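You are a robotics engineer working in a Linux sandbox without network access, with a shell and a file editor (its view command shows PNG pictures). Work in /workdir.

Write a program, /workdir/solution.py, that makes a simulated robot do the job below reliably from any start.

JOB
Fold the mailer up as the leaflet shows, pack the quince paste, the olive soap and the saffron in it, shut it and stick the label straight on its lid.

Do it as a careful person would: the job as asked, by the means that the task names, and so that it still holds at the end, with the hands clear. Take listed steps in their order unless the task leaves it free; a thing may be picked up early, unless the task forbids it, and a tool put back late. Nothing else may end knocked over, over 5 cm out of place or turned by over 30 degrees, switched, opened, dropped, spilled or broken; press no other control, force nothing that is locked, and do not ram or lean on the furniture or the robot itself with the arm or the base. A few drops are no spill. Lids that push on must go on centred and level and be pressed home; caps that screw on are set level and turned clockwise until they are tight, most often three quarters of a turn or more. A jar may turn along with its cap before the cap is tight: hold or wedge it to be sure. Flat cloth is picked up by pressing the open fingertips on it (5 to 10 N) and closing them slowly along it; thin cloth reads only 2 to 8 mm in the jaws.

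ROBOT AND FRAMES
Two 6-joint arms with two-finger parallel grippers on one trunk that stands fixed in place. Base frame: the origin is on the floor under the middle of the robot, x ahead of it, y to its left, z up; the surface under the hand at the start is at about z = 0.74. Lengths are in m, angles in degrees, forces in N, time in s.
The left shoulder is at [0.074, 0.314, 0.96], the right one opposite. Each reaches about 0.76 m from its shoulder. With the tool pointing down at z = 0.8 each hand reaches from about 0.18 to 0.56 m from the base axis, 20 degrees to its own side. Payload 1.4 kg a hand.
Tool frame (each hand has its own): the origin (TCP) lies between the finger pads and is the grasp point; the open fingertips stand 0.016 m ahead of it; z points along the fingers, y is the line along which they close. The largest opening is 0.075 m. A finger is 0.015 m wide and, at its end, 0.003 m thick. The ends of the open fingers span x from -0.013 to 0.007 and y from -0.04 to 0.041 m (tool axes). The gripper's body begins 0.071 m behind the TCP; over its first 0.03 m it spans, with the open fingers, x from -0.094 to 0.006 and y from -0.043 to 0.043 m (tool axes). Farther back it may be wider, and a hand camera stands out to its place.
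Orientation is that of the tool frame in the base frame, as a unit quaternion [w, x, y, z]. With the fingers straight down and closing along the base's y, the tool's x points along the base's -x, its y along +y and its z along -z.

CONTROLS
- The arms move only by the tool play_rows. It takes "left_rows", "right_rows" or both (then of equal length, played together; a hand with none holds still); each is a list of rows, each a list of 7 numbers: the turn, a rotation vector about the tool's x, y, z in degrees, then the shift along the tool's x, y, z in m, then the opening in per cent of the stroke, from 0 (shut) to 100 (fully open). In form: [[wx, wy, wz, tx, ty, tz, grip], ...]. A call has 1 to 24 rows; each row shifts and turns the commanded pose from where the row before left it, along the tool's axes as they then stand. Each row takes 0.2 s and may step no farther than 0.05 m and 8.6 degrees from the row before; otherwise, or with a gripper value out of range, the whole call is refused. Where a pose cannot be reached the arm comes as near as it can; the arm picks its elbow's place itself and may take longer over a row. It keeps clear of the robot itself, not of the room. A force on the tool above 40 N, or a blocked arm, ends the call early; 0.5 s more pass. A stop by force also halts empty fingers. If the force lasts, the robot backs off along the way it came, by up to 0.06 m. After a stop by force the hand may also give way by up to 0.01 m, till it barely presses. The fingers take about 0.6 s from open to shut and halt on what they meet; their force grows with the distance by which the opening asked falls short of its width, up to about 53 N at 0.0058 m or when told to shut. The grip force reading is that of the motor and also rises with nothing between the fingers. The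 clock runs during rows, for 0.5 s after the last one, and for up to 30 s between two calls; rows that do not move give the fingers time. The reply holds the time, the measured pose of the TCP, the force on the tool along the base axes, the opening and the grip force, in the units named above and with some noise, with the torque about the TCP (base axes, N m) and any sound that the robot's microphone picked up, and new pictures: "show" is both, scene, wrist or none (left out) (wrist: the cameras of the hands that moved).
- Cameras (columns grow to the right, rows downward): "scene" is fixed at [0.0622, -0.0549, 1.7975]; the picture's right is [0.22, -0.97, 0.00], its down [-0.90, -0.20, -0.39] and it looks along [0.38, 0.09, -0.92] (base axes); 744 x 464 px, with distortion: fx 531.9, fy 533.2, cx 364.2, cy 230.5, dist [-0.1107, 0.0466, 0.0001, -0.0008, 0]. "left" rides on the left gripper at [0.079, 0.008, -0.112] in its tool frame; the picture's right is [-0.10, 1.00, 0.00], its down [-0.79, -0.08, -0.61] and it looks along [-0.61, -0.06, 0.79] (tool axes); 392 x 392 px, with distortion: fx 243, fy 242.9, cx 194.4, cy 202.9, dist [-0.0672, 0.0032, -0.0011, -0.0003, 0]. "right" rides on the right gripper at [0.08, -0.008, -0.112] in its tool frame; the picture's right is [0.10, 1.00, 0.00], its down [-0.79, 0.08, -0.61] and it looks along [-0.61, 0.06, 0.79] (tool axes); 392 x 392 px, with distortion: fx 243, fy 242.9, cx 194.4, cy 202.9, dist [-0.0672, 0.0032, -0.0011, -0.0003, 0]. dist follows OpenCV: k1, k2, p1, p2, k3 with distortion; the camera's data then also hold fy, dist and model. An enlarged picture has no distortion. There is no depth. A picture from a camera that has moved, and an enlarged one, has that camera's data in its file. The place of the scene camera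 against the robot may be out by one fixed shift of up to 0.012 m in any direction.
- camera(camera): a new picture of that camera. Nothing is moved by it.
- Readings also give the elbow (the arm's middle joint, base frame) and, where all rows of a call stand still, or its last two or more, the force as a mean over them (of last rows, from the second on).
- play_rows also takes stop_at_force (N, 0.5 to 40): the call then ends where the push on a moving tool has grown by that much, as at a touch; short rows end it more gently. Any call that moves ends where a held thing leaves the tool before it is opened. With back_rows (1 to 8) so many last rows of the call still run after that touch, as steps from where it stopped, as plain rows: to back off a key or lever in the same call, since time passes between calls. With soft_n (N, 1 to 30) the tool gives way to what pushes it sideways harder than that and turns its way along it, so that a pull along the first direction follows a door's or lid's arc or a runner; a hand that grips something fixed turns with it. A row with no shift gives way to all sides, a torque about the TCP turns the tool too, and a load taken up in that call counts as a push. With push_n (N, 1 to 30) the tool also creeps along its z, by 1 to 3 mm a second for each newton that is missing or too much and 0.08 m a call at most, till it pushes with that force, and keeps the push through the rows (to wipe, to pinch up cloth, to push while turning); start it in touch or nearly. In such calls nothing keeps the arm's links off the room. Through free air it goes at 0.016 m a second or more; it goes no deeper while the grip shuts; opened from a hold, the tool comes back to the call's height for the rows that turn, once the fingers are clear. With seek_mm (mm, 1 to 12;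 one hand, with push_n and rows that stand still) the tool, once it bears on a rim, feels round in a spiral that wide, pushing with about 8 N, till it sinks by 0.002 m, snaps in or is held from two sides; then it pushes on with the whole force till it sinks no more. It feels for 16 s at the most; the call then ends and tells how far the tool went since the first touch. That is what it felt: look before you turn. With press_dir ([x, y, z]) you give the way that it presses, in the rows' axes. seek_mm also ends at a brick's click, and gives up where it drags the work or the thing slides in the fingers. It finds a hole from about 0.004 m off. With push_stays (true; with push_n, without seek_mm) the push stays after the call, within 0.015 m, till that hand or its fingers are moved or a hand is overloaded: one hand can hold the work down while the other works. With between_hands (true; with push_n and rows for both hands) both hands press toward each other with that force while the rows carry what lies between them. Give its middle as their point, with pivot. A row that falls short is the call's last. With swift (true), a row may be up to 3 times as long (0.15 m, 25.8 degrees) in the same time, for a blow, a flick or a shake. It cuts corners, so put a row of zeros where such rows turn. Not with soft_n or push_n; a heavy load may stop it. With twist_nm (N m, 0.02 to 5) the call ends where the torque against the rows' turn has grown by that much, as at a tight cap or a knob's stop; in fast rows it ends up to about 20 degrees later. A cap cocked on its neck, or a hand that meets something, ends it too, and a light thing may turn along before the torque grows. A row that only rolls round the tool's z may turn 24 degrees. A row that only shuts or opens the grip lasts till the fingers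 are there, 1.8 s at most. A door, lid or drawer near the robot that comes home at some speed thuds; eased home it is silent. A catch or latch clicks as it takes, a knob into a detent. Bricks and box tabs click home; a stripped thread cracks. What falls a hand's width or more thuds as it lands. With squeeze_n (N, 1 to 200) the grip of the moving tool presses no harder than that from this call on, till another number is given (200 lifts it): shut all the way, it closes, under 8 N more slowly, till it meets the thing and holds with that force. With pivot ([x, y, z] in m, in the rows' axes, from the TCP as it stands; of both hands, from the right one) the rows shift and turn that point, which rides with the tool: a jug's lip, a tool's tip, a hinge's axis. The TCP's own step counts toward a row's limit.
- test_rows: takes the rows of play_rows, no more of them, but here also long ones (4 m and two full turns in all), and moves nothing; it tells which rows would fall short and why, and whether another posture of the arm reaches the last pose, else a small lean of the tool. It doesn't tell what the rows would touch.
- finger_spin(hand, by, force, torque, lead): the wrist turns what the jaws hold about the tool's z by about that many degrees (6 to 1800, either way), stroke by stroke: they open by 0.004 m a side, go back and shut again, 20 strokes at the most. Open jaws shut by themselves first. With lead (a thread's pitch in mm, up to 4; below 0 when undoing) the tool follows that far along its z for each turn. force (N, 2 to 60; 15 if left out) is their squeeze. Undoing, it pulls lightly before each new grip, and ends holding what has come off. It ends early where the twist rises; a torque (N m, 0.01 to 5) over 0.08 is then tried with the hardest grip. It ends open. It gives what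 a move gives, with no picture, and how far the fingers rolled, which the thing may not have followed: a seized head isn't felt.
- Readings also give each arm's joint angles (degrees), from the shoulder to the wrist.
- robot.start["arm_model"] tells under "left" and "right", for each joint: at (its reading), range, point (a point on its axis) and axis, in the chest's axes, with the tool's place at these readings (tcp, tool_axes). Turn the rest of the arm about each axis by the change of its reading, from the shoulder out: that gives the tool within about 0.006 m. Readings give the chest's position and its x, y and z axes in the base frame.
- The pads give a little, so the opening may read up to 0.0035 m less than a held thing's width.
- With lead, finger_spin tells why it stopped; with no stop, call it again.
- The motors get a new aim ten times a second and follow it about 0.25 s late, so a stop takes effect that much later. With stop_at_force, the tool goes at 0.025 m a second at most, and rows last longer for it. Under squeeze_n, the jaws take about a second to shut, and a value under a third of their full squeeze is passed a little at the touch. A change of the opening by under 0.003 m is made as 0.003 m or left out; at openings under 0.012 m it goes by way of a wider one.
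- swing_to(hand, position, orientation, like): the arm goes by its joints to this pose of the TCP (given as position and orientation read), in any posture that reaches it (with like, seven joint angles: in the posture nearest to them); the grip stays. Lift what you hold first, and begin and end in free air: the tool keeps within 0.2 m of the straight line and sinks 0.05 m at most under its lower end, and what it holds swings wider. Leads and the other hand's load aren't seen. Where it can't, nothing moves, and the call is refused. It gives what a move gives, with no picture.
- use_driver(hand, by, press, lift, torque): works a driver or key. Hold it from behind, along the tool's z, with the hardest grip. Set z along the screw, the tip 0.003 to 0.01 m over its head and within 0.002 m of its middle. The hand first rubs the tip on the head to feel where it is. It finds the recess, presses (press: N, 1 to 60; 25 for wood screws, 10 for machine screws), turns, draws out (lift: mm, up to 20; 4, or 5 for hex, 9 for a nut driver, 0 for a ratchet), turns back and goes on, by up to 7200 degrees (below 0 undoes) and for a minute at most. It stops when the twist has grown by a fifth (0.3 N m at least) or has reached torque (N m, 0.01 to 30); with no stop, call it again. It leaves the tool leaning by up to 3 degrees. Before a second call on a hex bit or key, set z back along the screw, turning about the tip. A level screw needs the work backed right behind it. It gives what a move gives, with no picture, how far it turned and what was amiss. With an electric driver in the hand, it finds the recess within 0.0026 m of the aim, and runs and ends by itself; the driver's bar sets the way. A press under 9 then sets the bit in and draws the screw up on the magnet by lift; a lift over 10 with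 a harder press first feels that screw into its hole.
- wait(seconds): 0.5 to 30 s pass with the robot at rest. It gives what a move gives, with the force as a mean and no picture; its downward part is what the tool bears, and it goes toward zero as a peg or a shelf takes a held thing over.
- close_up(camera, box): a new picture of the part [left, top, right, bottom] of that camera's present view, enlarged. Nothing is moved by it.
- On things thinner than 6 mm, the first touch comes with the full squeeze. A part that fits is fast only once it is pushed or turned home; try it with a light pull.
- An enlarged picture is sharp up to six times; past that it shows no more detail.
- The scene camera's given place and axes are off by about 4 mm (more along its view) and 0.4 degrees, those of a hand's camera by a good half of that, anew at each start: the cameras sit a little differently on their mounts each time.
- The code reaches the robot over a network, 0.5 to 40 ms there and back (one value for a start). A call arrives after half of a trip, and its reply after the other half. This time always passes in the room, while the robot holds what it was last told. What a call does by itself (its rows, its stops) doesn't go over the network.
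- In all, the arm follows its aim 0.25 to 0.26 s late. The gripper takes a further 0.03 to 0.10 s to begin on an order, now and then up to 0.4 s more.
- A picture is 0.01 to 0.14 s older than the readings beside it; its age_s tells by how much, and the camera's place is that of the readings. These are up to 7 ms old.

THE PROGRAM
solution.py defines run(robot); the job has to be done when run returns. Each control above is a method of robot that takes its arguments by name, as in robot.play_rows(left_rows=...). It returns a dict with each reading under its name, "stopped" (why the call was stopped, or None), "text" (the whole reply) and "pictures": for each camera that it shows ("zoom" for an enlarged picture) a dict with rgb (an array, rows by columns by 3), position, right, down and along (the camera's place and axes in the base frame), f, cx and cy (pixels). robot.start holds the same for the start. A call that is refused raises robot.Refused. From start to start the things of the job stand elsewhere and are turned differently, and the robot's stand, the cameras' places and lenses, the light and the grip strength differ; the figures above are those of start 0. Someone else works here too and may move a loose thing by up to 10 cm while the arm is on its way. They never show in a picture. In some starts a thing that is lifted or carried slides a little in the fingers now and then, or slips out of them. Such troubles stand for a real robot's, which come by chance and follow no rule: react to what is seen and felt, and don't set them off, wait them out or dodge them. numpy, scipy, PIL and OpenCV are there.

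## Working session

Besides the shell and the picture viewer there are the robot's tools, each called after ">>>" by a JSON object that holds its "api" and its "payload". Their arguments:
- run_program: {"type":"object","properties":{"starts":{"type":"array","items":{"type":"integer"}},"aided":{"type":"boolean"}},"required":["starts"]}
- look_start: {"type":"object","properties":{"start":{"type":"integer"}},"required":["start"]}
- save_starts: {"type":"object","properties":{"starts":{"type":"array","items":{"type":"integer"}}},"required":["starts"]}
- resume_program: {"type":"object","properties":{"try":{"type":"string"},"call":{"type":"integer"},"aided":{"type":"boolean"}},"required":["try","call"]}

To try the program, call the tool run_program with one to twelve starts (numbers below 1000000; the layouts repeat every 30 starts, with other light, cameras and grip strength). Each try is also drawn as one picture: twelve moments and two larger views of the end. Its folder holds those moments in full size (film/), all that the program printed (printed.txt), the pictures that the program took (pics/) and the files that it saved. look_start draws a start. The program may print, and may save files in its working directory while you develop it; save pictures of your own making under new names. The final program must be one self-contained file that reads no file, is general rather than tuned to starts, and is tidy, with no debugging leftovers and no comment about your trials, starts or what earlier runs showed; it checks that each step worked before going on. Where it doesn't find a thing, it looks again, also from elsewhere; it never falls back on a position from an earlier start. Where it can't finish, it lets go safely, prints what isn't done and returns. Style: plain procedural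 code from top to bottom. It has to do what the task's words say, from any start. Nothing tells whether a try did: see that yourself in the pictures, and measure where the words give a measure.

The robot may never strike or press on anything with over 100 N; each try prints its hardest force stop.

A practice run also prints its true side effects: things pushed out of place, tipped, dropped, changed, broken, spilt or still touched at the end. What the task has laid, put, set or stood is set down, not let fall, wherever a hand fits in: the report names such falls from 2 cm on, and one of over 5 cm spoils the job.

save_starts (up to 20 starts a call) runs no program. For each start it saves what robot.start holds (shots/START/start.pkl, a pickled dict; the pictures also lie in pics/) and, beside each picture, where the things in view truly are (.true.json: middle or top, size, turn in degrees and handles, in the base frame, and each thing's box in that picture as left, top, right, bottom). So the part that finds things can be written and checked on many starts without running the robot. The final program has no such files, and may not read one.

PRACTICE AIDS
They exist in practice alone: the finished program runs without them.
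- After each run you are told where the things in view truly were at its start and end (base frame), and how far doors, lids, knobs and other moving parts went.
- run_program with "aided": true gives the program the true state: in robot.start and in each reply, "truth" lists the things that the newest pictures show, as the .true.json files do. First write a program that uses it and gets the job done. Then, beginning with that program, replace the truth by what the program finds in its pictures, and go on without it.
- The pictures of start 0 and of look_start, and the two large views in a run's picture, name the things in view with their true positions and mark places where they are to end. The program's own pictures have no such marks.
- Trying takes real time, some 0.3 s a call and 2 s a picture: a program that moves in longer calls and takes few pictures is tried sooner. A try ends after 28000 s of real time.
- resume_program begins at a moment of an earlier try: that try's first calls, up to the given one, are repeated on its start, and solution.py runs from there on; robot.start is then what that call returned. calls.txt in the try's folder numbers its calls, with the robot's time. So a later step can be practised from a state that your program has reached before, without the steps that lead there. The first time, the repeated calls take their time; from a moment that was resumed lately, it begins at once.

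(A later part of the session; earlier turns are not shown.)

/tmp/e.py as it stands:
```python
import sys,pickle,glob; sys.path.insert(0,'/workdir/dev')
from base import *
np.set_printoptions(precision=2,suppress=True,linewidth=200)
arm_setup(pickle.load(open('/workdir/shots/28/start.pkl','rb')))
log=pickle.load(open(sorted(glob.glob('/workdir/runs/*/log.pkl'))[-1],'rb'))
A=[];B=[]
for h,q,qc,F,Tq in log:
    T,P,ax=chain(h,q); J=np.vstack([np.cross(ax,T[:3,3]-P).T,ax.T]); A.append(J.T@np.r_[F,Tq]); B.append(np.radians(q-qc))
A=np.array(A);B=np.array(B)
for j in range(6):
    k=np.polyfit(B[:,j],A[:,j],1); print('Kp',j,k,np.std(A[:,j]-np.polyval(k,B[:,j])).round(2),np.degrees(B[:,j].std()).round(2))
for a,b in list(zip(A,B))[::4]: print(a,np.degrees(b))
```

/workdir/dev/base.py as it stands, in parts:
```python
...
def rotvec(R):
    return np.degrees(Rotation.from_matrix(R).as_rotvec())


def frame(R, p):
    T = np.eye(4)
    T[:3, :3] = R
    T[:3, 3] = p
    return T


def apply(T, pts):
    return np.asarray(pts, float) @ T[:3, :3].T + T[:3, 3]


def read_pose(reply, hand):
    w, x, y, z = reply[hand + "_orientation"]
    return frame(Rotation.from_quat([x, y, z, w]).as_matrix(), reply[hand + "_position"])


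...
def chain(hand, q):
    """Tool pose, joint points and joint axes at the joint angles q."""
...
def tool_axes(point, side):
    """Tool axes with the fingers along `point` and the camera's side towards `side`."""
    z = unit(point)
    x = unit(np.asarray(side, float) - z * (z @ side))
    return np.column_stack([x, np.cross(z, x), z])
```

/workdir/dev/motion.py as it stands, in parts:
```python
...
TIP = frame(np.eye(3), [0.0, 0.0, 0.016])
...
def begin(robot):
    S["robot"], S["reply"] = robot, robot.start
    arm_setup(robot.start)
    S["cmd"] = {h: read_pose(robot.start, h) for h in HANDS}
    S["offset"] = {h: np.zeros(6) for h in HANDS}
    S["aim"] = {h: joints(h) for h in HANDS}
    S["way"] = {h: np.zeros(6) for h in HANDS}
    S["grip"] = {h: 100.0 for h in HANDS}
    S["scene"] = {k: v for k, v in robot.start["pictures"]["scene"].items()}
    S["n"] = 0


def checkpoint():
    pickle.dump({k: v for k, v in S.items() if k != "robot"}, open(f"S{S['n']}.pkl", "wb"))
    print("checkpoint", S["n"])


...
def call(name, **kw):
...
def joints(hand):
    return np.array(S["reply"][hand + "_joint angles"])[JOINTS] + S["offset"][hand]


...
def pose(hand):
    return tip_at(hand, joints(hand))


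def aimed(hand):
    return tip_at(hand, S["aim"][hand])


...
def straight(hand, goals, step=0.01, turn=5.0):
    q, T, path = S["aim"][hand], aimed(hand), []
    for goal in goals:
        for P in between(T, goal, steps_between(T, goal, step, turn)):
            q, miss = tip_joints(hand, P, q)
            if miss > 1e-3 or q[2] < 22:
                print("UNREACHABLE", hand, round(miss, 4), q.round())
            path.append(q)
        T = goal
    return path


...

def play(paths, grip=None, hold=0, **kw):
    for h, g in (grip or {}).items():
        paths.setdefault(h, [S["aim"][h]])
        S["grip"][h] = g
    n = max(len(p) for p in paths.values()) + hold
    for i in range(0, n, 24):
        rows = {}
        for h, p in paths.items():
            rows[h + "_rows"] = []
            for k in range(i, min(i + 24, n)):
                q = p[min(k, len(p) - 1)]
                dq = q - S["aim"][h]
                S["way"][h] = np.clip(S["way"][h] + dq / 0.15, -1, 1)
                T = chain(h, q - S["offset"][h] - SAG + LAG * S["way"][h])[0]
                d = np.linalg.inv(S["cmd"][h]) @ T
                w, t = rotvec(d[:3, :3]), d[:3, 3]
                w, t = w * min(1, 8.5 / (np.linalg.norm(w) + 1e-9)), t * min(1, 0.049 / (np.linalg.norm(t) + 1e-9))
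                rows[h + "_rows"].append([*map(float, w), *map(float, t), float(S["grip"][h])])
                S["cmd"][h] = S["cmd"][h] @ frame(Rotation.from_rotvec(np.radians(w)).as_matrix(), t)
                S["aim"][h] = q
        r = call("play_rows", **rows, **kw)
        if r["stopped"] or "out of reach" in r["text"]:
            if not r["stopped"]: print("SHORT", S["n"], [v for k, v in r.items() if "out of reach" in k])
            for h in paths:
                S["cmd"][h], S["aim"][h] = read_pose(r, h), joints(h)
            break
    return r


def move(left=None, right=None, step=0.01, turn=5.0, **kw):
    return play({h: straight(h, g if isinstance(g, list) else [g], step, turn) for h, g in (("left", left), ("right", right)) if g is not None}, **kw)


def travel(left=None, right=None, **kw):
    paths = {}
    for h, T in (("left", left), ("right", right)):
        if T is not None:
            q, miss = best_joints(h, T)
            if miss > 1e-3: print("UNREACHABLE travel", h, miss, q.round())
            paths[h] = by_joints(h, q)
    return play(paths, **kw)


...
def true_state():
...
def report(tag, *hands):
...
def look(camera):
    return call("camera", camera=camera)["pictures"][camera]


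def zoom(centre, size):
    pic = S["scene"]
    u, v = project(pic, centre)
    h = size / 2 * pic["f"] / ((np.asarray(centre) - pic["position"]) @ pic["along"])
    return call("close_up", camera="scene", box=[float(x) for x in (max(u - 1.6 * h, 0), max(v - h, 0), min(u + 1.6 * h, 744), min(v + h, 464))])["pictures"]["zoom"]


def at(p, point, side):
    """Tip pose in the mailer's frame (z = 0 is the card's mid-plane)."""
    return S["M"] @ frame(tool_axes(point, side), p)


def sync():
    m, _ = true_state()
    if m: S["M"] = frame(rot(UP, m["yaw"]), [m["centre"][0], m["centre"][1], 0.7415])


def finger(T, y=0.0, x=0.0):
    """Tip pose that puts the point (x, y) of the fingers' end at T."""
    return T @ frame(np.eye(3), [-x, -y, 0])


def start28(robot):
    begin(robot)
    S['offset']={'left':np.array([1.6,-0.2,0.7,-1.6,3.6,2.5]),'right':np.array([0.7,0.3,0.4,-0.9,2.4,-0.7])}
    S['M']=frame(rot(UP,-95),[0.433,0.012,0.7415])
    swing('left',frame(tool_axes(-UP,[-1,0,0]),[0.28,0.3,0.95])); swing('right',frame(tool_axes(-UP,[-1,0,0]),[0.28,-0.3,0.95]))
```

>>> {"api": "run_program", "payload": {"starts": [28], "aided": true}}

```text
start 28: the program ran to its end; ended at 79 s after 50 calls; force stops 0; side effects: parcel label feed is still touched; picture: runs/012_start28/film.png
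truly, at the start (base frame, m): mailer middle [0.433, 0.012, 0.741], turned -95.0 degrees; quince paste middle [0.449, 0.293, 0.749], turned 173.0 degrees; mailer inside top [0.437, 0.012, 0.743], turned -95.0 degrees; olive soap middle [0.544, 0.355, 0.749], turned -106.0 degrees; saffron middle [0.357, -0.366, 0.748], turned -146.0 degrees; label middle [0.524, -0.251, 0.815], turned -105.0 degrees; mailer left front ear middle [0.358, 0.133, 0.741], turned to -0.0 degrees (shut 90.0, open 0.0); mailer front wall middle [0.347, 0.02, 0.741], turned to 0.0 degrees (shut 90.0, open 0.0); mailer left outer wall middle [0.444, 0.138, 0.741], turned to -0.0 degrees (shut 90.0, open 0.0); mailer right front ear middle [0.338, -0.094, 0.741], turned to -0.0 degrees (shut 90.0, open 0.0); mailer left wall top middle [0.447, 0.174, 0.741], turned to 0.0 degrees (shut 90.0, open 0.0); mailer left inner wall middle [0.45, 0.209, 0.741], turned to 0.0 degrees (shut 90.0, open 0.0); mailer right outer wall middle [0.422, -0.113, 0.741], turned to -0.0 degrees (shut 90.0, open 0.0); mailer right wall top middle [0.418, -0.149, 0.741], turned to 0.0 degrees (shut 90.0, open 0.0); mailer left back ear middle [0.527, 0.118, 0.741], turned to 0.0 degrees (shut 90.0, open 0.0); mailer right inner wall middle [0.415, -0.184, 0.741], turned to 0.0 degrees (shut 90.0, open 0.0)
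truly, at the end (base frame, m): mailer middle [0.433, 0.012, 0.741], turned -95.0 degrees; quince paste middle [0.449, 0.293, 0.749], turned 173.0 degrees; mailer inside top [0.437, 0.012, 0.743], turned -95.0 degrees; olive soap middle [0.544, 0.355, 0.749], turned -106.0 degrees; saffron middle [0.357, -0.366, 0.748], turned -146.0 degrees; label middle [0.524, -0.251, 0.815], turned -105.0 degrees; label feeder middle [0.564, -0.262, 0.777], turned -105.0 degrees; mailer right back ear middle [0.507, -0.108, 0.741], turned to 0.0 degrees (shut 90.0, open 0.0); mailer left back ear middle [0.527, 0.118, 0.741], turned to 0.0 degrees (shut 90.0, open 0.0); mailer right lid wing middle [0.594, -0.108, 0.741], turned to 0.0 degrees (shut 90.0, open 0.0); mailer left inner wall middle [0.45, 0.209, 0.741], turned to 0.0 degrees (shut 90.0, open 0.0); mailer left lid wing middle [0.613, 0.103, 0.741], turned to 0.0 degrees (shut 90.0, open 0.0); mailer left wall top middle [0.447, 0.174, 0.741], turned to 0.0 degrees (shut 90.0, open 0.0); mailer right inner wall middle [0.415, -0.184, 0.741], turned to 0.0 degrees (shut 90.0, open 0.0); mailer right wall top middle [0.418, -0.149, 0.741], turned to 0.0 degrees (shut 90.0, open 0.0); mailer right outer wall middle [0.422, -0.113, 0.741], turned to -0.0 degrees (shut 90.0, open 0.0)
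truly, parts that move: mailer left front ear turns from 90 (shut) to 0 (open) degrees: -0 at the start, -0 to -0 on the way, -0 at the end; mailer front wall turns from 90 (shut) to 0 (open) degrees: 0 at the start, 0 to 0 on the way, 0 at the end; mailer left outer wall turns from 90 (shut) to 0 (open) degrees: -0 at the start, -0 to -0 on the way, -0 at the end; mailer right front ear turns from 90 (shut) to 0 (open) degrees: -0 at the start, -0 to -0 on the way, -0 at the end; mailer left wall top turns from 90 (shut) to 0 (open) degrees: 0 at the start, 0 to 0 on the way, 0 at the end; mailer left inner wall turns from 90 (shut) to 0 (open) degrees: 0 at the start, 0 to 0 on the way, 0 at the end; mailer right outer wall turns from 90 (shut) to 0 (open) degrees: -0 at the start, -0 to -0 on the way, -0 at the end; mailer right wall top turns from 90 (shut) to 0 (open) degrees: 0 at the start, 0 to 0 on the way, 0 at the end
4 z -0.001 |r p[50, -151, -2] e[0, -1, -1] F[0, 0, 2] |M [433, 12, 741] -95 t0 
5 z -0.008 |r p[50, -151, -5] e[0, -1, 3] F[3, -2, 6] |M [433, 12, 741] -95 t0 
20 z -0.001 |r p[174, 110, 44] e[-26, -10, 45] F[1, -9, 16] |M [433, 12, 741] -95 t0 
21 z -0.008 |r p[173, 112, 43] e[-27, -8, 51] F[1, -10, 18] |M [433, 12, 741] -95 t0 
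36 z -0.001 |l p[-198, 120, -1] e[2, 0, 0] F[1, -1, 2] |M [433, 12, 741] -95 t0 
37 z -0.008 |l p[-199, 119, -1] e[1, -1, 7] F[-1, 2, 5] |M [433, 12, 741] -95 t0
```

```bash
cd /workdir; python3 /tmp/e.py
```

```text
Kp 0 [75.42  0.11] 0.37 0.53
Kp 1 [70.26 -0.35] 1.37 1.65
Kp 2 [88.45  0.33] 0.52 0.86
Kp 3 [-1.38  0.71] 0.76 1.63
Kp 4 [ 9.22 -0.03] 0.21 4.05
Kp 5 [8.91 0.01] 0.08 1.34
[-0.38 -3.54 -1.75  0.33 -0.17  0.03] [-0.27 -2.04 -1.37  3.39 -0.86  0.35]
[-0.27 -2.36 -0.    1.11 -0.19 -0.16] [-0.52 -2.57 -0.46  2.6  -1.81 -0.78]
[-0.02 -1.64 -1.3  -0.23 -0.27  0.01] [-0.21 -0.53 -0.73  2.24 -2.48 -0.56]
[ 0.19 -7.24 -2.8   0.42 -1.54  0.36] [  0.28  -4.34  -2.21   6.53 -10.18   2.55]
[-0.11 -7.33 -3.29  0.12 -1.39  0.39] [ -0.03  -4.52  -1.76   4.78 -10.3    2.34]
[ 0.5  -6.87 -3.17 -0.04 -1.36  0.4 ] [ 0.68 -3.63 -2.21  3.7  -9.87  2.19]
[-0.8  -5.99 -3.52 -0.62 -0.1   0.01] [-0.3  -2.64 -2.14  4.48 -0.85 -0.46]
[-0.41 -1.29  0.96  1.67 -0.1  -0.07] [-0.58 -2.43  0.68  1.41 -0.54 -0.37]
[-0.55 -2.89 -0.73  0.65 -0.12 -0.06] [-0.76 -1.73 -1.15  2.38 -1.23 -0.21]
```

```bash
cd /workdir; python3 - <<'E'
s=open('dev/motion.py').read()
s=s.replace('''SAG = ''','''STIFF = np.radians([80.0, 80.0, 80.0, 10.0, 10.0, 10.0])
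SAG = ''')
s=s.replace('''    S["grip"] = {h: 100.0''','''    S["push"] = {h: np.zeros(3) for h in HANDS}
    S["bent"] = {h: np.zeros(6) for h in HANDS}
    S["grip"] = {h: 100.0''')
s=s.replace('''def play(paths, grip=None, hold=0, **kw):
''','''def bend(hand, q, force):
    T, points, axes = chain(hand, q)
    return np.cross(axes, (T @ TIP)[:3, 3] - points) @ force / STIFF


def play(paths, grip=None, hold=0, push=None, **kw):
    before = dict(S["push"])
    for h, f in (push or {}).items():
        paths.setdefault(h, [S["aim"][h]] * 3)
        S["push"][h] = S["M"][:3, :3] @ f
''')
s=s.replace('''                dq = q - S["aim"][h]
                S["way"][h] = np.clip(S["way"][h] + dq / 0.15, -1, 1)
                T = chain(h, q - S["offset"][h]''','''                bent = bend(h, q, before[h] + (S["push"][h] - before[h]) * min(1, (k + 1) / len(p)))
                dq = q + bent - S["aim"][h] - S["bent"][h]
                S["bent"][h] = bent
                S["way"][h] = np.clip(S["way"][h] + dq / 0.15, -1, 1)
                T = chain(h, q + bent - S["offset"][h]''')
s=s.replace('''S["cmd"][h], S["aim"][h] = read_pose(r, h), joints(h)''','''S["cmd"][h], S["aim"][h], S["push"][h], S["bent"][h] = read_pose(r, h), joints(h), np.zeros(3), np.zeros(6)''')
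open('dev/motion.py','w').write(s)
E
cat > solution.py <<'E'
import sys
sys.path.insert(0,'/workdir/dev')
from motion import *
def run(robot):
    start28(robot)
    hold=lambda z: at([-0.05,0.02,z],[0.6,0.2,-1],[-1,-0.5,0])
    sc=lambda y,z,t=0: at([0.05,y,z],[0,np.sin(np.radians(t)),-np.cos(np.radians(t))],[1,0,0])
    travel(left=hold(0.05),right=sc(-0.13,0.04),grip={'left':0,'right':0}); move(left=hold(0.002)); move(push={'left':[0,0,-15]}); report('hold','left')
    zoom(S['M'][:3,3],0.3)
    for F in (3,6,9):
        sync()
        move(right=[sc(-0.13,0.02),sc(-0.13,-0.004)]); move(push={'right':[0,0,-2]}); report(f'--{F} down','right')
        move(right=sc(-0.121,-0.005),step=0.003); report('edge','right')
        move(push={'right':[0,F,-1]}); report('push','left','right')
        for z in (-0.002,0.002,0.008,0.016):
            move(right=sc(-0.121+max(z,0)*0.3,z),push={'right':[0,F,1]},step=0.002); report(f'lift {z}','left','right')
        if true_state()[1].get('front',0)>8: break
        move(push={'right':[0,0,0]})
    checkpoint()
    move(right=sc(-0.105,0.02),push={'right':[0,0,0]}); report('under','right')
    for a in (45,70,90,110,130,150):
        pts=[]
        for b in range(35,a+1,5):
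            c,s=np.cos(np.radians(b)),np.sin(np.radians(b))
            pts.append(sc(-0.054-0.05*c-0.004*s,0.05*s-0.004*c-0.004,min(30,b/3)))
        move(right=pts); report(f'fold {a}','right')
        move(right=pts[::-1]+[sc(-0.13,0.02,12)]); report('released','right')
        if a in (90,150): call('wait',seconds=20); report('waited')
        move(right=sc(-0.11,0.012,12))
    zoom(S['M'][:3,3],0.3)
E
```

```text
(no output)
```

>>> {"api": "run_program", "payload": {"starts": [28], "aided": true}}

```text
start 28: the program ran to its end; ended at 137 s after 57 calls; force stops 0; side effects: parcel is still touched; picture: runs/013_start28/film.png
truly, at the start (base frame, m): mailer middle [0.433, 0.012, 0.741], turned -95.0 degrees; quince paste middle [0.449, 0.293, 0.749], turned 173.0 degrees; mailer inside top [0.437, 0.012, 0.743], turned -95.0 degrees; olive soap middle [0.544, 0.355, 0.749], turned -106.0 degrees; saffron middle [0.357, -0.366, 0.748], turned -146.0 degrees; label middle [0.524, -0.251, 0.815], turned -105.0 degrees; mailer left front ear middle [0.358, 0.133, 0.741], turned to -0.0 degrees (shut 90.0, open 0.0); mailer front wall middle [0.347, 0.02, 0.741], turned to 0.0 degrees (shut 90.0, open 0.0); mailer left outer wall middle [0.444, 0.138, 0.741], turned to -0.0 degrees (shut 90.0, open 0.0); mailer right front ear middle [0.338, -0.094, 0.741], turned to -0.0 degrees (shut 90.0, open 0.0); mailer left wall top middle [0.447, 0.174, 0.741], turned to 0.0 degrees (shut 90.0, open 0.0); mailer left inner wall middle [0.45, 0.209, 0.741], turned to 0.0 degrees (shut 90.0, open 0.0); mailer right outer wall middle [0.422, -0.113, 0.741], turned to -0.0 degrees (shut 90.0, open 0.0); mailer right wall top middle [0.418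, -0.149, 0.741], turned to 0.0 degrees (shut 90.0, open 0.0); mailer left back ear middle [0.527, 0.118, 0.741], turned to 0.0 degrees (shut 90.0, open 0.0); mailer right inner wall middle [0.415, -0.184, 0.741], turned to 0.0 degrees (shut 90.0, open 0.0)
truly, at the end (base frame, m): mailer middle [0.451, 0.012, 0.741], turned -87.0 degrees; quince paste middle [0.449, 0.293, 0.749], turned 173.0 degrees; mailer inside top [0.455, 0.012, 0.743], turned -87.0 degrees; olive soap middle [0.544, 0.355, 0.749], turned -106.0 degrees; saffron middle [0.357, -0.366, 0.748], turned -146.0 degrees; label middle [0.524, -0.251, 0.815], turned -105.0 degrees; mailer front wall middle [0.365, 0.007, 0.741], turned to 0.0 degrees (shut 90.0, open 0.0); mailer left outer wall middle [0.443, 0.138, 0.742], turned to 0.0 degrees (shut 90.0, open 0.0); mailer left back ear middle [0.529, 0.13, 0.742], turned to 0.0 degrees (shut 90.0, open 0.0); mailer right front ear middle [0.373, -0.107, 0.742], turned to 0.0 degrees (shut 90.0, open 0.0); mailer back wall middle [0.537, 0.017, 0.741], turned to 0.0 degrees (shut 90.0, open 0.0); mailer left wall top middle [0.441, 0.173, 0.742], turned to -0.0 degrees (shut 90.0, open 0.0); mailer left front ear middle [0.359, 0.12, 0.741], turned to 0.0 degrees (shut 90.0, open 0.0); mailer left inner wall middle [0.439, 0.209, 0.742], turned to -0.0 degrees (shut 90.0, open 0.0); mailer right outer wall middle [0.458, -0.114, 0.741], turned to -0.0 degrees (shut 90.0, open 0.0); mailer left lid wing middle [0.616, 0.128, 0.742], turned to 0.0 degrees (shut 90.0, open 0.0)
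truly, parts that move: mailer left front ear turns from 90 (shut) to 0 (open) degrees: -0 at the start, -0 to -0 on the way, 0 at the end; mailer front wall turns from 90 (shut) to 0 (open) degrees: 0 at the start, 0 to 5.6 on the way, 0 at the end; mailer left outer wall turns from 90 (shut) to 0 (open) degrees: -0 at the start, -0 to -0 on the way, 0 at the end; mailer right front ear turns from 90 (shut) to 0 (open) degrees: -0 at the start, -0 to -0 on the way, 0 at the end; mailer left wall top turns from 90 (shut) to 0 (open) degrees: 0 at the start, 0 to 0 on the way, -0 at the end; mailer left inner wall turns from 90 (shut) to 0 (open) degrees: 0 at the start, 0 to 0 on the way, -0 at the end; mailer right outer wall turns from 90 (shut) to 0 (open) degrees: -0 at the start, -0 to -0 on the way, -0 at the end; mailer right wall top turns from 90 (shut) to 0 (open) degrees: 0 at the start, 0 to 0 on the way, 0 at the end
4, -3] |M [437, 12, 741] -93 t0 
20 lift -0.002 |l p[-54, 19, -1] e[-4, -1, -3] F[-1, 0, 17] |r p[53, -111, 0] e[3, 10, 2] F[0, -4, -3] |M [438, 12, 741] -93 t0 front:2
21 lift 0.002 |l p[-54, 19, -1] e[-4, -1, -3] F[-1, 1, 16] |r p[54, -110, 3] e[4, 11, 1] F[0, -4, -3] |M [438, 12, 741] -92 t0 front:5
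22 lift 0.008 |l p[-54, 19, -1] e[-4, -1, -3] F[0, 0, 17] |r p[45, -87, 15] e[-5, 32, 7] F[1, -2, -1] |M [439, 12, 741] -92 t0 
23 lift 0.016 |l p[-54, 19, -1] e[-4, -1, -3] F[-1, 1, 17] |r p[40, -78, 26] e[-10, 38, 10] F[-3, 1, -4] |M [439, 12, 741] -92 t0 
26 --9 down |r p[51, -132, -5] e[1, -2, -1] F[-1, 0, 5] |M [439, 12, 741] -92 t0 
27 edge |r p[52, -129, -4] e[2, -8, 1] F[2, -4, 4] |M [439, 12, 741] -92 t0 
28 push |l p[-53, 20, -1] e[-5, 3, -3] F[-1, 2, 15] |r p[57, -103, -2] e[7, 18, 3] F[3, -7, -1] |M [449, 12, 741] -87 t0 
29 lift -0.002 |l p[-54, 20, -1] e[-5, 4, -3] F[-1, 1, 16] |r p[58, -101, 2] e[8, 20, 4] F[1, -5, -4] |M [451, 12, 741] -87 t0 front:3
30 lift 0.002 |l p[-54, 20, -1] e[-5, 4, -3] F[-1, 2, 16] |r p[58, -101, 4] e[8, 19, 2] F[2, -6, -4] |M [451, 12, 741] -87 t0 front:6
31 lift 0.008 |l p[-54, 20, -1] e[-5, 4, -3] F[-2, 1, 16] |r p[38, -63, 24] e[-12, 55, 16] F[-1, 1, -1] |M [451, 12, 741] -87 t0 
32 lift 0.016 |l p[-54, 20, -1] e[-5, 4, -3] F[0, 1, 17] |r p[34, -57, 32] e[-16, 59, 16] F[-1, -1, -2] |M [451, 12, 741] -87 t0 
checkpoint 33
34 under |r p[52, -106, 19] e[1, -1, -1] F[4, -5, 0] |M [451, 12, 741] -87 t0 
35 fold 45 |r p[50, -93, 29] e[0, 0, 0] F[-3, 2, -2] |M [451, 12, 741] -87 t0 
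36 released |r p[49, -130, 21] e[-1, 0, 1] F[-2, 3, -1] |M [451, 12, 741] -87 t0 
38 fold 70 |r p[50, -75, 42] e[0, 0, 1] F[0, 0, 0] |M [451, 12, 741] -87 t0 
39 released |r p[50, -128, 21] e[0, 2, 1] F[-3, 2, -1] |M [451, 12, 741] -87 t0 
41 fold 90 |r p[49, -58, 48] e[-1, 0, 2] F[-1, 1, 1] |M [451, 12, 741] -87 t0 
42 released |r p[51, -129, 21] e[1, 1, 1] F[-3, 2, -2] |M [451, 12, 741] -87 t0 
43 waited |M [451, 12, 741] -87 t0 
45 fold 110 |r p[49, -39, 44] e[-1, 2, 0] F[0, -1, 1] |M [451, 12, 741] -87 t0 
46 released |r p[50, -129, 21] e[0, 1, 1] F[-2, 3, -1] |M [451, 12, 741] -87 t0 
48 fold 130 |r p[51, -24, 37] e[1, 1, 0] F[2, -3, 2] |M [451, 12, 741] -87 t0 
49 released |r p[51, -129, 20] e[1, 1, 0] F[-2, 3, -1] |M [451, 12, 741] -87 t0 
52 fold 150 |r p[51, -13, 23] e[1, 0, -2] F[2, -2, 1] |M [451, 12, 741] -87 t0 
54 released |r p[51, -130, 19] e[1, 0, -1] F[-1, 3, -2] |M [451, 12, 741] -87 t0 
55 waited |M [451, 12, 741] -87 t0
```

```bash
cd /workdir; cat > solution.py <<'E'
import sys
sys.path.insert(0,'/workdir/dev')
from motion import *
def run(robot):
    start28(robot)
    hold=lambda z: at([0.0,0.045,z],[0.6,0.0,-1],[-1,-0.3,0])
    travel(left=hold(0.05),grip={'left':0}); move(left=hold(0.001)); move(push={'left':[0,-2,-16]}); report('hold','left')
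    for g,t,F,rows in ((0,0,4,2),(0,12,4,2),(0,25,4,2),(100,10,4,2),(100,25,4,2),(100,40,4,2),(100,25,2,2),(100,25,4,8)):
        sync()
        d=[0,np.sin(np.radians(t)),-np.cos(np.radians(t))]
        sgn=-np.sign(tool_axes(d,[1,0,0])[1,1])
        sc=lambda y,z: finger(at([0.045,y,z],d,[1,0,0]),y=sgn*(g*0.000375 if g else -0.003))
        travel(right=sc(-0.128,0.03),grip={'right':g})
        if g==0 and t==0: zoom(S['M'][:3,3],0.3)
        move(right=sc(-0.126,-0.004)); move(push={'right':[0,0,-2]})
        move(right=sc(-0.118,-0.005),push={'right':[0,F,-1.5]},step=0.002); report(f'--{g,t,F,rows} push','right')
        move(right=sc(-0.115,0.013),push={'right':[0,F*0.7,1]},step=0.0185/rows); report(f'lift','right')
        move(right=sc(-0.1,0.015),push={'right':[0,0,0]}); report('under','right')
        move(right=sc(-0.135,0.02)); report('away')
        if true_state()[1].get('front',0)>2:
            p=lambda z: at([0.045,-0.105,z],[0,0,-1],[1,0,0])
            move(right=sc(-0.135,0.08));travel(right=p(0.08),grip={'right':0}); move(right=[p(-0.008),p(0.03)]); report('flattened')
E
```

```text
(no output)
```

>>> {"api": "run_program", "payload": {"starts": [28], "aided": true}}

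```text
start 28: the program ran to its end; ended at 78 s after 62 calls; force stops 0; side effects: parcel is still touched; picture: runs/014_start28/film.png
truly, at the start (base frame, m): mailer middle [0.433, 0.012, 0.741], turned -95.0 degrees; quince paste middle [0.449, 0.293, 0.749], turned 173.0 degrees; mailer inside top [0.437, 0.012, 0.743], turned -95.0 degrees; olive soap middle [0.544, 0.355, 0.749], turned -106.0 degrees; saffron middle [0.357, -0.366, 0.748], turned -146.0 degrees; label middle [0.524, -0.251, 0.815], turned -105.0 degrees; mailer left front ear middle [0.358, 0.133, 0.741], turned to -0.0 degrees (shut 90.0, open 0.0); mailer front wall middle [0.347, 0.02, 0.741], turned to 0.0 degrees (shut 90.0, open 0.0); mailer left outer wall middle [0.444, 0.138, 0.741], turned to -0.0 degrees (shut 90.0, open 0.0); mailer right front ear middle [0.338, -0.094, 0.741], turned to -0.0 degrees (shut 90.0, open 0.0); mailer left wall top middle [0.447, 0.174, 0.741], turned to 0.0 degrees (shut 90.0, open 0.0); mailer left inner wall middle [0.45, 0.209, 0.741], turned to 0.0 degrees (shut 90.0, open 0.0); mailer right outer wall middle [0.422, -0.113, 0.741], turned to -0.0 degrees (shut 90.0, open 0.0); mailer right wall top middle [0.418, -0.149, 0.741], turned to 0.0 degrees (shut 90.0, open 0.0); mailer left back ear middle [0.527, 0.118, 0.741], turned to 0.0 degrees (shut 90.0, open 0.0); mailer right inner wall middle [0.415, -0.184, 0.741], turned to 0.0 degrees (shut 90.0, open 0.0)
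truly, at the end (base frame, m): mailer middle [0.433, 0.012, 0.741], turned -95.0 degrees; quince paste middle [0.449, 0.293, 0.749], turned 173.0 degrees; mailer inside top [0.437, 0.012, 0.743], turned -95.0 degrees; olive soap middle [0.544, 0.355, 0.749], turned -106.0 degrees; saffron middle [0.357, -0.366, 0.748], turned -146.0 degrees; label middle [0.524, -0.251, 0.815], turned -105.0 degrees; mailer back wall middle [0.519, 0.005, 0.741], turned to -0.0 degrees (shut 90.0, open 0.0); mailer front wall middle [0.347, 0.02, 0.742], turned to 0.4 degrees (shut 90.0, open 0.0); mailer right front ear middle [0.338, -0.094, 0.742], turned to -0.0 degrees (shut 90.0, open 0.0); mailer left back ear middle [0.527, 0.118, 0.742], turned to 0.0 degrees (shut 90.0, open 0.0); mailer left outer wall middle [0.444, 0.138, 0.742], turned to 0.1 degrees (shut 90.0, open 0.0); mailer lid middle [0.604, -0.002, 0.742], turned to 0.1 degrees (shut 90.0, open 0.0); mailer right back ear middle [0.508, -0.108, 0.742], turned to 0.0 degrees (shut 90.0, open 0.0); mailer right outer wall middle [0.422, -0.113, 0.742], turned to 0.1 degrees (shut 90.0, open 0.0); mailer left wall top middle [0.447, 0.174, 0.742], turned to -0.0 degrees (shut 90.0, open 0.0); mailer left lid wing middle [0.613, 0.103, 0.742], turned to 0.0 degrees (shut 90.0, open 0.0)
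truly, parts that move: mailer left front ear turns from 90 (shut) to 0 (open) degrees: -0 at the start, -0 to -0 on the way, -0 at the end; mailer front wall turns from 90 (shut) to 0 (open) degrees: 0 at the start, 0 to 6.4 on the way, 0.4 at the end; mailer left outer wall turns from 90 (shut) to 0 (open) degrees: -0 at the start, -0 to 0.6 on the way, 0.1 at the end; mailer right front ear turns from 90 (shut) to 0 (open) degrees: -0 at the start, -0 to -0 on the way, -0 at the end; mailer left wall top turns from 90 (shut) to 0 (open) degrees: 0 at the start, 0 to 0 on the way, -0 at the end; mailer left inner wall turns from 90 (shut) to 0 (open) degrees: 0 at the start, 0 to 0 on the way, 0 at the end; mailer right outer wall turns from 90 (shut) to 0 (open) degrees: -0 at the start, -0 to 0.6 on the way, 0.1 at the end; mailer right wall top turns from 90 (shut) to 0 (open) degrees: 0 at the start, 0 to 0 on the way, -0 at the end
5 hold |l p[-3, 42, -1] e[-3, -3, -2] F[1, 3, 17] |M [433, 12, 741] -95 t0 
10 --(0, 0, 4, 2) push |r p[42, -118, -3] e[-3, 3, 2] F[0, -6, 4] |M [433, 12, 741] -95 t0 
11 lift |r p[41, -107, 18] e[-4, 11, 5] F[0, -1, -2] |M [433, 12, 741] -95 t0 
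12 under |r p[44, -102, 16] e[-1, 1, 1] F[4, -3, 0] |M [433, 12, 741] -95 t0 
13 away |M [433, 12, 741] -95 t0 
17 --(0, 12, 4, 2) push |r p[44, -118, -4] e[-1, 3, 2] F[4, -7, 6] |M [433, 12, 741] -95 t0 
18 lift |r p[37, -104, 20] e[-8, 14, 7] F[-4, 1, -3] |M [433, 12, 741] -95 t0 
19 under |r p[44, -103, 15] e[-1, 0, 1] F[3, -3, 1] |M [433, 12, 741] -95 t0 
20 away |M [433, 12, 741] -95 t0 
24 --(0, 25, 4, 2) push |r p[44, -118, -3] e[-1, 2, 4] F[2, -7, 5] |M [433, 12, 741] -95 t0 
25 lift |r p[41, -105, 21] e[-4, 13, 10] F[2, -2, -1] |M [433, 12, 741] -95 t0 
26 under |r p[44, -102, 15] e[-1, 0, 1] F[0, 0, 0] |M [433, 12, 741] -95 t0 
27 away |M [433, 12, 741] -95 t0 
31 --(100, 10, 4, 2) push |r p[44, -79, 3] e[-1, 2, 2] F[3, -8, 4] |M [433, 12, 741] -95 t0 
32 lift |r p[44, -79, 18] e[-1, 0, -2] F[2, -5, -4] |M [433, 12, 744] -95 t3 back:3 front:6
33 under |r p[45, -79, 16] e[0, -16, -6] F[0, -2, -2] |M [433, 12, 744] -95 t3 back:3 front:6
34 away |M [433, 12, 741] -95 t0 
38 --(100, 25, 4, 2) push |r p[44, -82, 14] e[-1, 2, 3] F[3, -7, 4] |M [433, 12, 741] -95 t0 
39 lift |r p[40, -66, 41] e[-5, 15, 13] F[-1, 0, -2] |M [433, 12, 741] -95 t0 
40 under |r p[46, -66, 31] e[1, 0, 0] F[0, -1, 0] |M [433, 12, 741] -95 t0 
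41 away |M [433, 12, 741] -95 t0 
45 --(100, 40, 4, 2) push |r p[43, -88, 23] e[-2, 1, 4] F[0, -6, 5] |M [433, 12, 741] -95 t0 
46 lift |r p[42, -77, 50] e[-3, 9, 13] F[0, -1, -2] |M [433, 12, 741] -95 t0 
47 under |r p[45, -71, 40] e[0, 0, 1] F[4, -3, 2] |M [433, 12, 741] -95 t0 
48 away |M [433, 12, 741] -95 t0 
52 --(100, 25, 2, 2) push |r p[44, -83, 14] e[-1, 1, 3] F[2, -4, 3] |M [433, 12, 742] -95 t0 
53 lift |r p[42, -72, 38] e[-3, 9, 9] F[-3, 2, -2] |M [433, 12, 741] -95 t0 
54 under |r p[45, -66, 33] e[0, 0, 2] F[3, -3, 1] |M [433, 12, 741] -95 t0 
55 away |M [433, 12, 741] -95 t0 
59 --(100, 25, 4, 8) push |r p[43, -82, 14] e[-2, 2, 3] F[1, -5, 4] |M [433, 12, 741] -95 t0 
60 lift |r p[39, -66, 41] e[-6, 15, 12] F[0, -1, -2] |M [433, 12, 741] -95 t0 
61 under |r p[43, -65, 34] e[-2, 1, 4] F[1, -2, 1] |M [433, 12, 741] -95 t0 
62 away |M [433, 12, 741] -95 t0
```

```bash
cd /workdir; python3 - <<'E'
s=open('dev/motion.py').read()
s=s.replace("(T @ TIP)[:3, 3] - points) @ force","apply(T @ TIP, S.get('contact', {}).get(hand, [0, 0, 0])) - points) @ force")
open('dev/motion.py','w').write(s)
E
cat > solution.py <<'E'
import sys
sys.path.insert(0,'/workdir/dev')
from motion import *
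def about(T,point,axis,deg):
    R=rot(S['M'][:3,:3]@axis,deg); p=apply(S['M'],point)
    return frame(R,p-R@p)@T
def run(robot):
    start28(robot)
    hold=lambda z: at([-0.06,-0.04,z],[0.8,0.0,-1],[0,-1,0])
    g=lambda z: at([0.04,-0.085,z],[0,0.04,-1],[1,0,0])
    travel(right=g(0.04)); zoom(S['M'][:3,3],0.3)
    move(right=g(-0.003)); move(push={'right':[0,0,-14]}); report('down','right'); print(S['reply']['right_ft_torque'])
    r=move(grip={'right':0},squeeze_n=6,hold=4); report('squeeze','right'); print(r['right_opening'],r['right_grasp_force'])
    S['contact']={'right':[0,np.sign(g(0)[:3,1]@S['M'][:3,1])*0.036,0]}
    for a in (5,10,15,20,30,40):
        r=move(right=about(g(-0.003),[0,-0.05,0],[-1,0,0],a)); report(f'roll {a}','right'); print(r['right_opening'],r['right_grasp_force'],r['right_ft_torque'],joints('right').round())
    zoom(S['M'][:3,3],0.3); look('right')
    move(grip={'right':100},push={'right':[0,0,0]}); report('open'); S['contact']={}
    T=aimed('right').copy(); T[2,3]+=0.08; move(right=T); report('up'); sync()
    sc=lambda y,z,t=0: at([0.05,y,z],[0,np.sin(np.radians(t)),-np.cos(np.radians(t))],[1,0,0])
    travel(left=hold(0.08),right=sc(-0.135,0.08,30),grip={'left':0,'right':0}); move(left=hold(0.001)); move(push={'left':[0,0,-10]}); report('hold','left')
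    move(right=[sc(-0.135,0.002,30),sc(-0.11,0.002,30)]); report('under','right')
    checkpoint()
    for a in (45,70,90,110,130):
        pts=[]
        for b in range(25,a+1,5):
            c,s=np.cos(np.radians(b)),np.sin(np.radians(b))
            pts.append(sc(-0.054-0.05*c-0.004*s,0.05*s-0.004*c-0.004,30))
        move(right=pts); report(f'fold {a}','right')
        move(right=pts[::-1]+[sc(-0.13,0.01,30)]); report('released','right')
        if a in (90,): call('wait',seconds=20); report('waited')
        move(right=sc(-0.11,0.002,30))
    zoom(S['M'][:3,3],0.3)
E
```

```text
(no output)
```

>>> {"api": "run_program", "payload": {"starts": [28], "aided": true}}

```text
start 28: the program ran to its end; ended at 98 s after 39 calls; force stops 1, the hardest at 43 N; side effects: parcel is still touched; parcel front is still touched; picture: runs/015_start28/film.png
truly, at the start (base frame, m): mailer middle [0.433, 0.012, 0.741], turned -95.0 degrees; quince paste middle [0.449, 0.293, 0.749], turned 173.0 degrees; mailer inside top [0.437, 0.012, 0.743], turned -95.0 degrees; olive soap middle [0.544, 0.355, 0.749], turned -106.0 degrees; saffron middle [0.357, -0.366, 0.748], turned -146.0 degrees; label middle [0.524, -0.251, 0.815], turned -105.0 degrees; mailer left front ear middle [0.358, 0.133, 0.741], turned to -0.0 degrees (shut 90.0, open 0.0); mailer front wall middle [0.347, 0.02, 0.741], turned to 0.0 degrees (shut 90.0, open 0.0); mailer left outer wall middle [0.444, 0.138, 0.741], turned to -0.0 degrees (shut 90.0, open 0.0); mailer right front ear middle [0.338, -0.094, 0.741], turned to -0.0 degrees (shut 90.0, open 0.0); mailer left wall top middle [0.447, 0.174, 0.741], turned to 0.0 degrees (shut 90.0, open 0.0); mailer left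 inner wall middle [0.45, 0.209, 0.741], turned to 0.0 degrees (shut 90.0, open 0.0); mailer right outer wall middle [0.422, -0.113, 0.741], turned to -0.0 degrees (shut 90.0, open 0.0); mailer right wall top middle [0.418, -0.149, 0.741], turned to 0.0 degrees (shut 90.0, open 0.0); mailer left back ear middle [0.527, 0.118, 0.741], turned to 0.0 degrees (shut 90.0, open 0.0); mailer right inner wall middle [0.415, -0.184, 0.741], turned to 0.0 degrees (shut 90.0, open 0.0)
truly, at the end (base frame, m): mailer middle [0.453, 0.027, 0.741], turned -91.0 degrees; quince paste middle [0.449, 0.293, 0.749], turned 173.0 degrees; mailer inside top [0.457, 0.027, 0.743], turned -91.0 degrees; olive soap middle [0.544, 0.355, 0.749], turned -106.0 degrees; saffron middle [0.357, -0.366, 0.748], turned -146.0 degrees; label middle [0.524, -0.251, 0.815], turned -105.0 degrees; mailer front wall middle [0.367, 0.029, 0.741], turned to 0.0 degrees (shut 90.0, open 0.0); mailer left outer wall middle [0.456, 0.153, 0.742], turned to 0.0 degrees (shut 90.0, open 0.0); mailer left front ear middle [0.371, 0.143, 0.742], turned to 0.1 degrees (shut 90.0, open 0.0); mailer right front ear middle [0.365, -0.085, 0.742], turned to 0.0 degrees (shut 90.0, open 0.0); mailer left wall top middle [0.457, 0.189, 0.742], turned to 0.0 degrees (shut 90.0, open 0.0); mailer left back ear middle [0.541, 0.139, 0.742], turned to 0.0 degrees (shut 90.0, open 0.0); mailer left inner wall middle [0.458, 0.224, 0.742], turned to 0.0 degrees (shut 90.0, open 0.0); mailer back wall middle [0.54, 0.025, 0.742], turned to 0.0 degrees (shut 90.0, open 0.0); mailer right outer wall middle [0.45, -0.099, 0.742], turned to 0.0 degrees (shut 90.0, open 0.0); mailer right wall top middle [0.449, -0.135, 0.742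], turned to -0.0 degrees (shut 90.0, open 0.0)
truly, parts that move: mailer left front ear turns from 90 (shut) to 0 (open) degrees: -0 at the start, -0 to 0.1 on the way, 0.1 at the end; mailer front wall turns from 90 (shut) to 0 (open) degrees: 0 at the start, 0 to 15 on the way, 0 at the end; mailer left outer wall turns from 90 (shut) to 0 (open) degrees: -0 at the start, -0 to -0 on the way, 0 at the end; mailer right front ear turns from 90 (shut) to 0 (open) degrees: -0 at the start, -0 to -0 on the way, 0 at the end; mailer left wall top turns from 90 (shut) to 0 (open) degrees: 0 at the start, 0 to 0 on the way, 0 at the end; mailer left inner wall turns from 90 (shut) to 0 (open) degrees: 0 at the start, 0 to 0 on the way, 0 at the end; mailer right outer wall turns from 90 (shut) to 0 (open) degrees: -0 at the start, -0 to -0 on the way, 0 at the end; mailer right wall top turns from 90 (shut) to 0 (open) degrees: 0 at the start, 0 to 0 on the way, -0 at the end
] [ 46.  54.  78.  53.  85. -39.]
10 roll 15 |r p[41, -85, 4] e[1, 0, -2] F[2, -3, 13] |M [431, 12, 741] -95 t0 front:15
0.069 3.4 [-0.08, -0.7, 0.02] [ 44.  57.  72.  60.  81. -41.]
11 roll 20 |r p[40, -81, 5] e[0, 3, -4] F[4, -2, 13] |M [431, 13, 742] -95 t0 
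0.055 0.0 [-0.06, -0.37, -0.03] [ 43.  61.  64.  66.  78. -44.]
12 roll 30 |r p[38, -71, 2] e[-2, 11, -13] F[3, -2, 11] |M [427, 14, 742] -95 t0 
0.0187 0.1 [-0.12, -0.06, 0.03] [ 40.  73.  43.  82.  72. -49.]
UNREACHABLE right 0.0178 [ 39.  77.  34.  88.  69. -50.]
UNREACHABLE right 0.0734 [ 38.  85.  17.  88.  67. -52.]
UNREACHABLE right 0.1022 [ 38.  78.  32.  88.  65. -53.]
call 13 stopped: stopped in row 3 (right hand): the force on the tool passed its limit at 43 N (the readings are from after the stop); the commanded pose is now the measured one
13 roll 40 |r p[40, -70, 1] e[0, 0, 0] F[-1, 1, 0] |M [430, 18, 742] -96 t0 
0.0 0.0 [-0.01, 0.04, 0.0] [ 38.  80.  32.  90.  70. -50.]
16 open |M [446, 24, 741] -95 t0 
UNREACHABLE right 0.0153 [ 39.  79.  32.  88.  70. -50.]
UNREACHABLE right 0.0231 [ 39.  78.  31.  88.  70. -50.]
UNREACHABLE right 0.0323 [ 39.  77.  30.  88.  70. -50.]
UNREACHABLE right 0.0433 [ 38.  77.  28.  88.  70. -50.]
UNREACHABLE right 0.057 [ 38.  77.  25.  88.  70. -50.]
UNREACHABLE right 0.0728 [ 38.  78.  21.  88.  70. -49.]
UNREACHABLE right 0.0851 [ 38.  77.  18.  88.  70. -49.]
UNREACHABLE right 0.0935 [ 38.  77.  17.  88.  70. -49.]
17 up |M [447, 25, 742] -95 t0 
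20 hold |l p[-65, -36, -3] e[-5, 4, -4] F[0, 1, 12] |M [446, 24, 741] -95 t0 
21 under |r p[44, -119, -3] e[-6, -9, -5] F[2, -9, 6] |M [447, 24, 741] -95 t0 
checkpoint 21
22 fold 45 |r p[43, -89, 24] e[-8, 3, -5] F[-1, 0, -2] |M [453, 27, 741] -92 t0 
23 released |r p[47, -124, 6] e[-3, 6, -4] F[-3, 3, -2] |M [453, 27, 741] -92 t0 
25 fold 70 |r p[45, -69, 39] e[-5, 6, -2] F[-1, -1, -2] |M [453, 27, 741] -92 t0 
26 released |r p[46, -123, 6] e[-4, 7, -4] F[-1, 2, -1] |M [453, 27, 741] -92 t0 
28 fold 90 |r p[46, -52, 44] e[-4, 6, -2] F[2, -2, 2] |M [453, 27, 741] -92 t0 
29 released |r p[47, -124, 6] e[-3, 6, -4] F[-2, 2, -2] |M [453, 27, 741] -92 t0 
30 waited |M [453, 27, 741] -92 t0 
32 fold 110 |r p[46, -35, 43] e[-4, 6, -2] F[2, -2, 1] |M [453, 27, 741] -91 t0 
33 released |r p[45, -123, 7] e[-5, 7, -3] F[-4, 3, -1] |M [453, 27, 741] -91 t0 
35 fold 130 |r p[45, -19, 37] e[-6, 6, 0] F[3, -3, 2] |M [453, 27, 741] -91 t0 
37 released |r p[45, -123, 8] e[-5, 7, -2] F[-5, 3, -3] |M [453, 27, 741] -91 t0
```

```bash
cd /workdir; head -9 runs/015_start28/printed.txt; python3 - <<'E'
s=open('dev/motion.py').read()
s=s.replace('''print("UNREACHABLE", hand, round(miss, 4), q.round())''','''raise ValueError(("UNREACHABLE", hand, round(miss, 4), q.round()))''')
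s=s.replace('''if miss > 1e-3: print("UNREACHABLE travel", h, miss, q.round())''','''if miss > 1e-3: raise ValueError(("UNREACHABLE travel", h, miss, q.round()))''')
s+='''

def about(T, point, axis, deg):
    R = rot(S['M'][:3, :3] @ axis, deg)
    p = apply(S['M'], point)
    return frame(R, p - R @ p) @ T
'''
open('dev/motion.py','w').write(s)
E
cat > solution.py <<'E'
import sys
sys.path.insert(0,'/workdir/dev')
from motion import *
def run(robot):
    start28(robot)
    # right front ear first, then the front wall
    hold=lambda z: at([-0.06,-0.04,z],[0.8,0.0,-1],[0,-1,0])
    g=lambda z: finger(at([0.05,-0.085,z],[-0.3,0.04,-1],[1,0,0]),x=-0.005)
    travel(right=g(0.04)); zoom(S['M'][:3,3],0.3)
    move(right=g(-0.003)); move(push={'right':[0,0,-20]}); report('down','right'); print(S['reply']['right_ft_torque'])
    r=move(grip={'right':0},squeeze_n=12,hold=2); report('squeeze','right'); print(r['right_opening'],r['right_grasp_force'])
    S['contact']={'right':[-0.005,np.sign(g(0)[:3,1]@S['M'][:3,1])*0.036,0]}
    for a in (10,20,30,38):
        r=move(right=about(g(-0.003),[0,-0.05,0],[-1,0,0],a)); report(f'roll {a}','right'); print(r['right_opening'],r['right_grasp_force'],r['right_ft_torque'],joints('right').round(),rotvec(pose('right')[:3,:3]@g(0)[:3,:3].T).round())
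    zoom(S['M'][:3,3],0.3); look('right')
    move(grip={'right':100},push={'right':[0,0,0]}); report('open'); S['contact']={}
    T=aimed('right').copy(); T[2,3]+=0.02; move(right=[T,g(0.08)]); report('up'); sync()
    assert true_state()[1]['front']>4
    sc=lambda y,z,t=0: at([0.05,y,z],[0,np.sin(np.radians(t)),-np.cos(np.radians(t))],[1,0,0])
    travel(left=hold(0.08),right=sc(-0.135,0.08,30),grip={'left':0,'right':0}); move(left=hold(0.001)); move(push={'left':[0,0,-10]}); report('hold','left')
    move(right=[sc(-0.135,-0.002,40),sc(-0.11,-0.002,40)]); report('under','right')
    checkpoint()
    for a in (45,70,90,110,130):
        pts=[]
        for b in range(25,a+1,5):
            c,s=np.cos(np.radians(b)),np.sin(np.radians(b))
            pts.append(sc(-0.054-0.05*c-0.004*s,0.05*s-0.004*c-0.004,40))
        move(right=pts); report(f'fold {a}','right')
        move(right=pts[::-1]+[sc(-0.13,0.01,40)]); report('released','right')
        if a in (90,): call('wait',seconds=20); report('waited')
        move(right=sc(-0.11,0.002,40))
    zoom(S['M'][:3,3],0.3)
E
```

```text
6 down |r p[40, -88, -5] e[0, -3, -2] F[0, 2, 18] |M [433, 12, 741] -95 t0 
[0.02, 0.57, -0.01]
7 squeeze |r p[39, -87, -5] e[-1, -2, -2] F[1, -1, 17] |M [431, 12, 742] -95 t0 
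0.0694 6.5
8 roll 5 |r p[41, -87, -2] e[1, -1, -2] F[2, -4, 13] |M [431, 12, 741] -95 t0 front:5
0.0694 6.0 [-0.11, -0.67, 0.01] [ 48.  51.  84.  47.  88. -38.]
9 roll 10 |r p[41, -86, 1] e[1, -1, -2] F[3, -4, 13] |M [431, 12, 741] -95 t0 front:10
0.069 4.9 [-0.11, -0.69, 0.03] [ 46.  54.  78.  53.  85. -39.]
10 roll 15 |r p[41, -85, 4] e[1, 0, -2] F[2, -3, 13] |M [431, 12, 741] -95 t0 front:15
```

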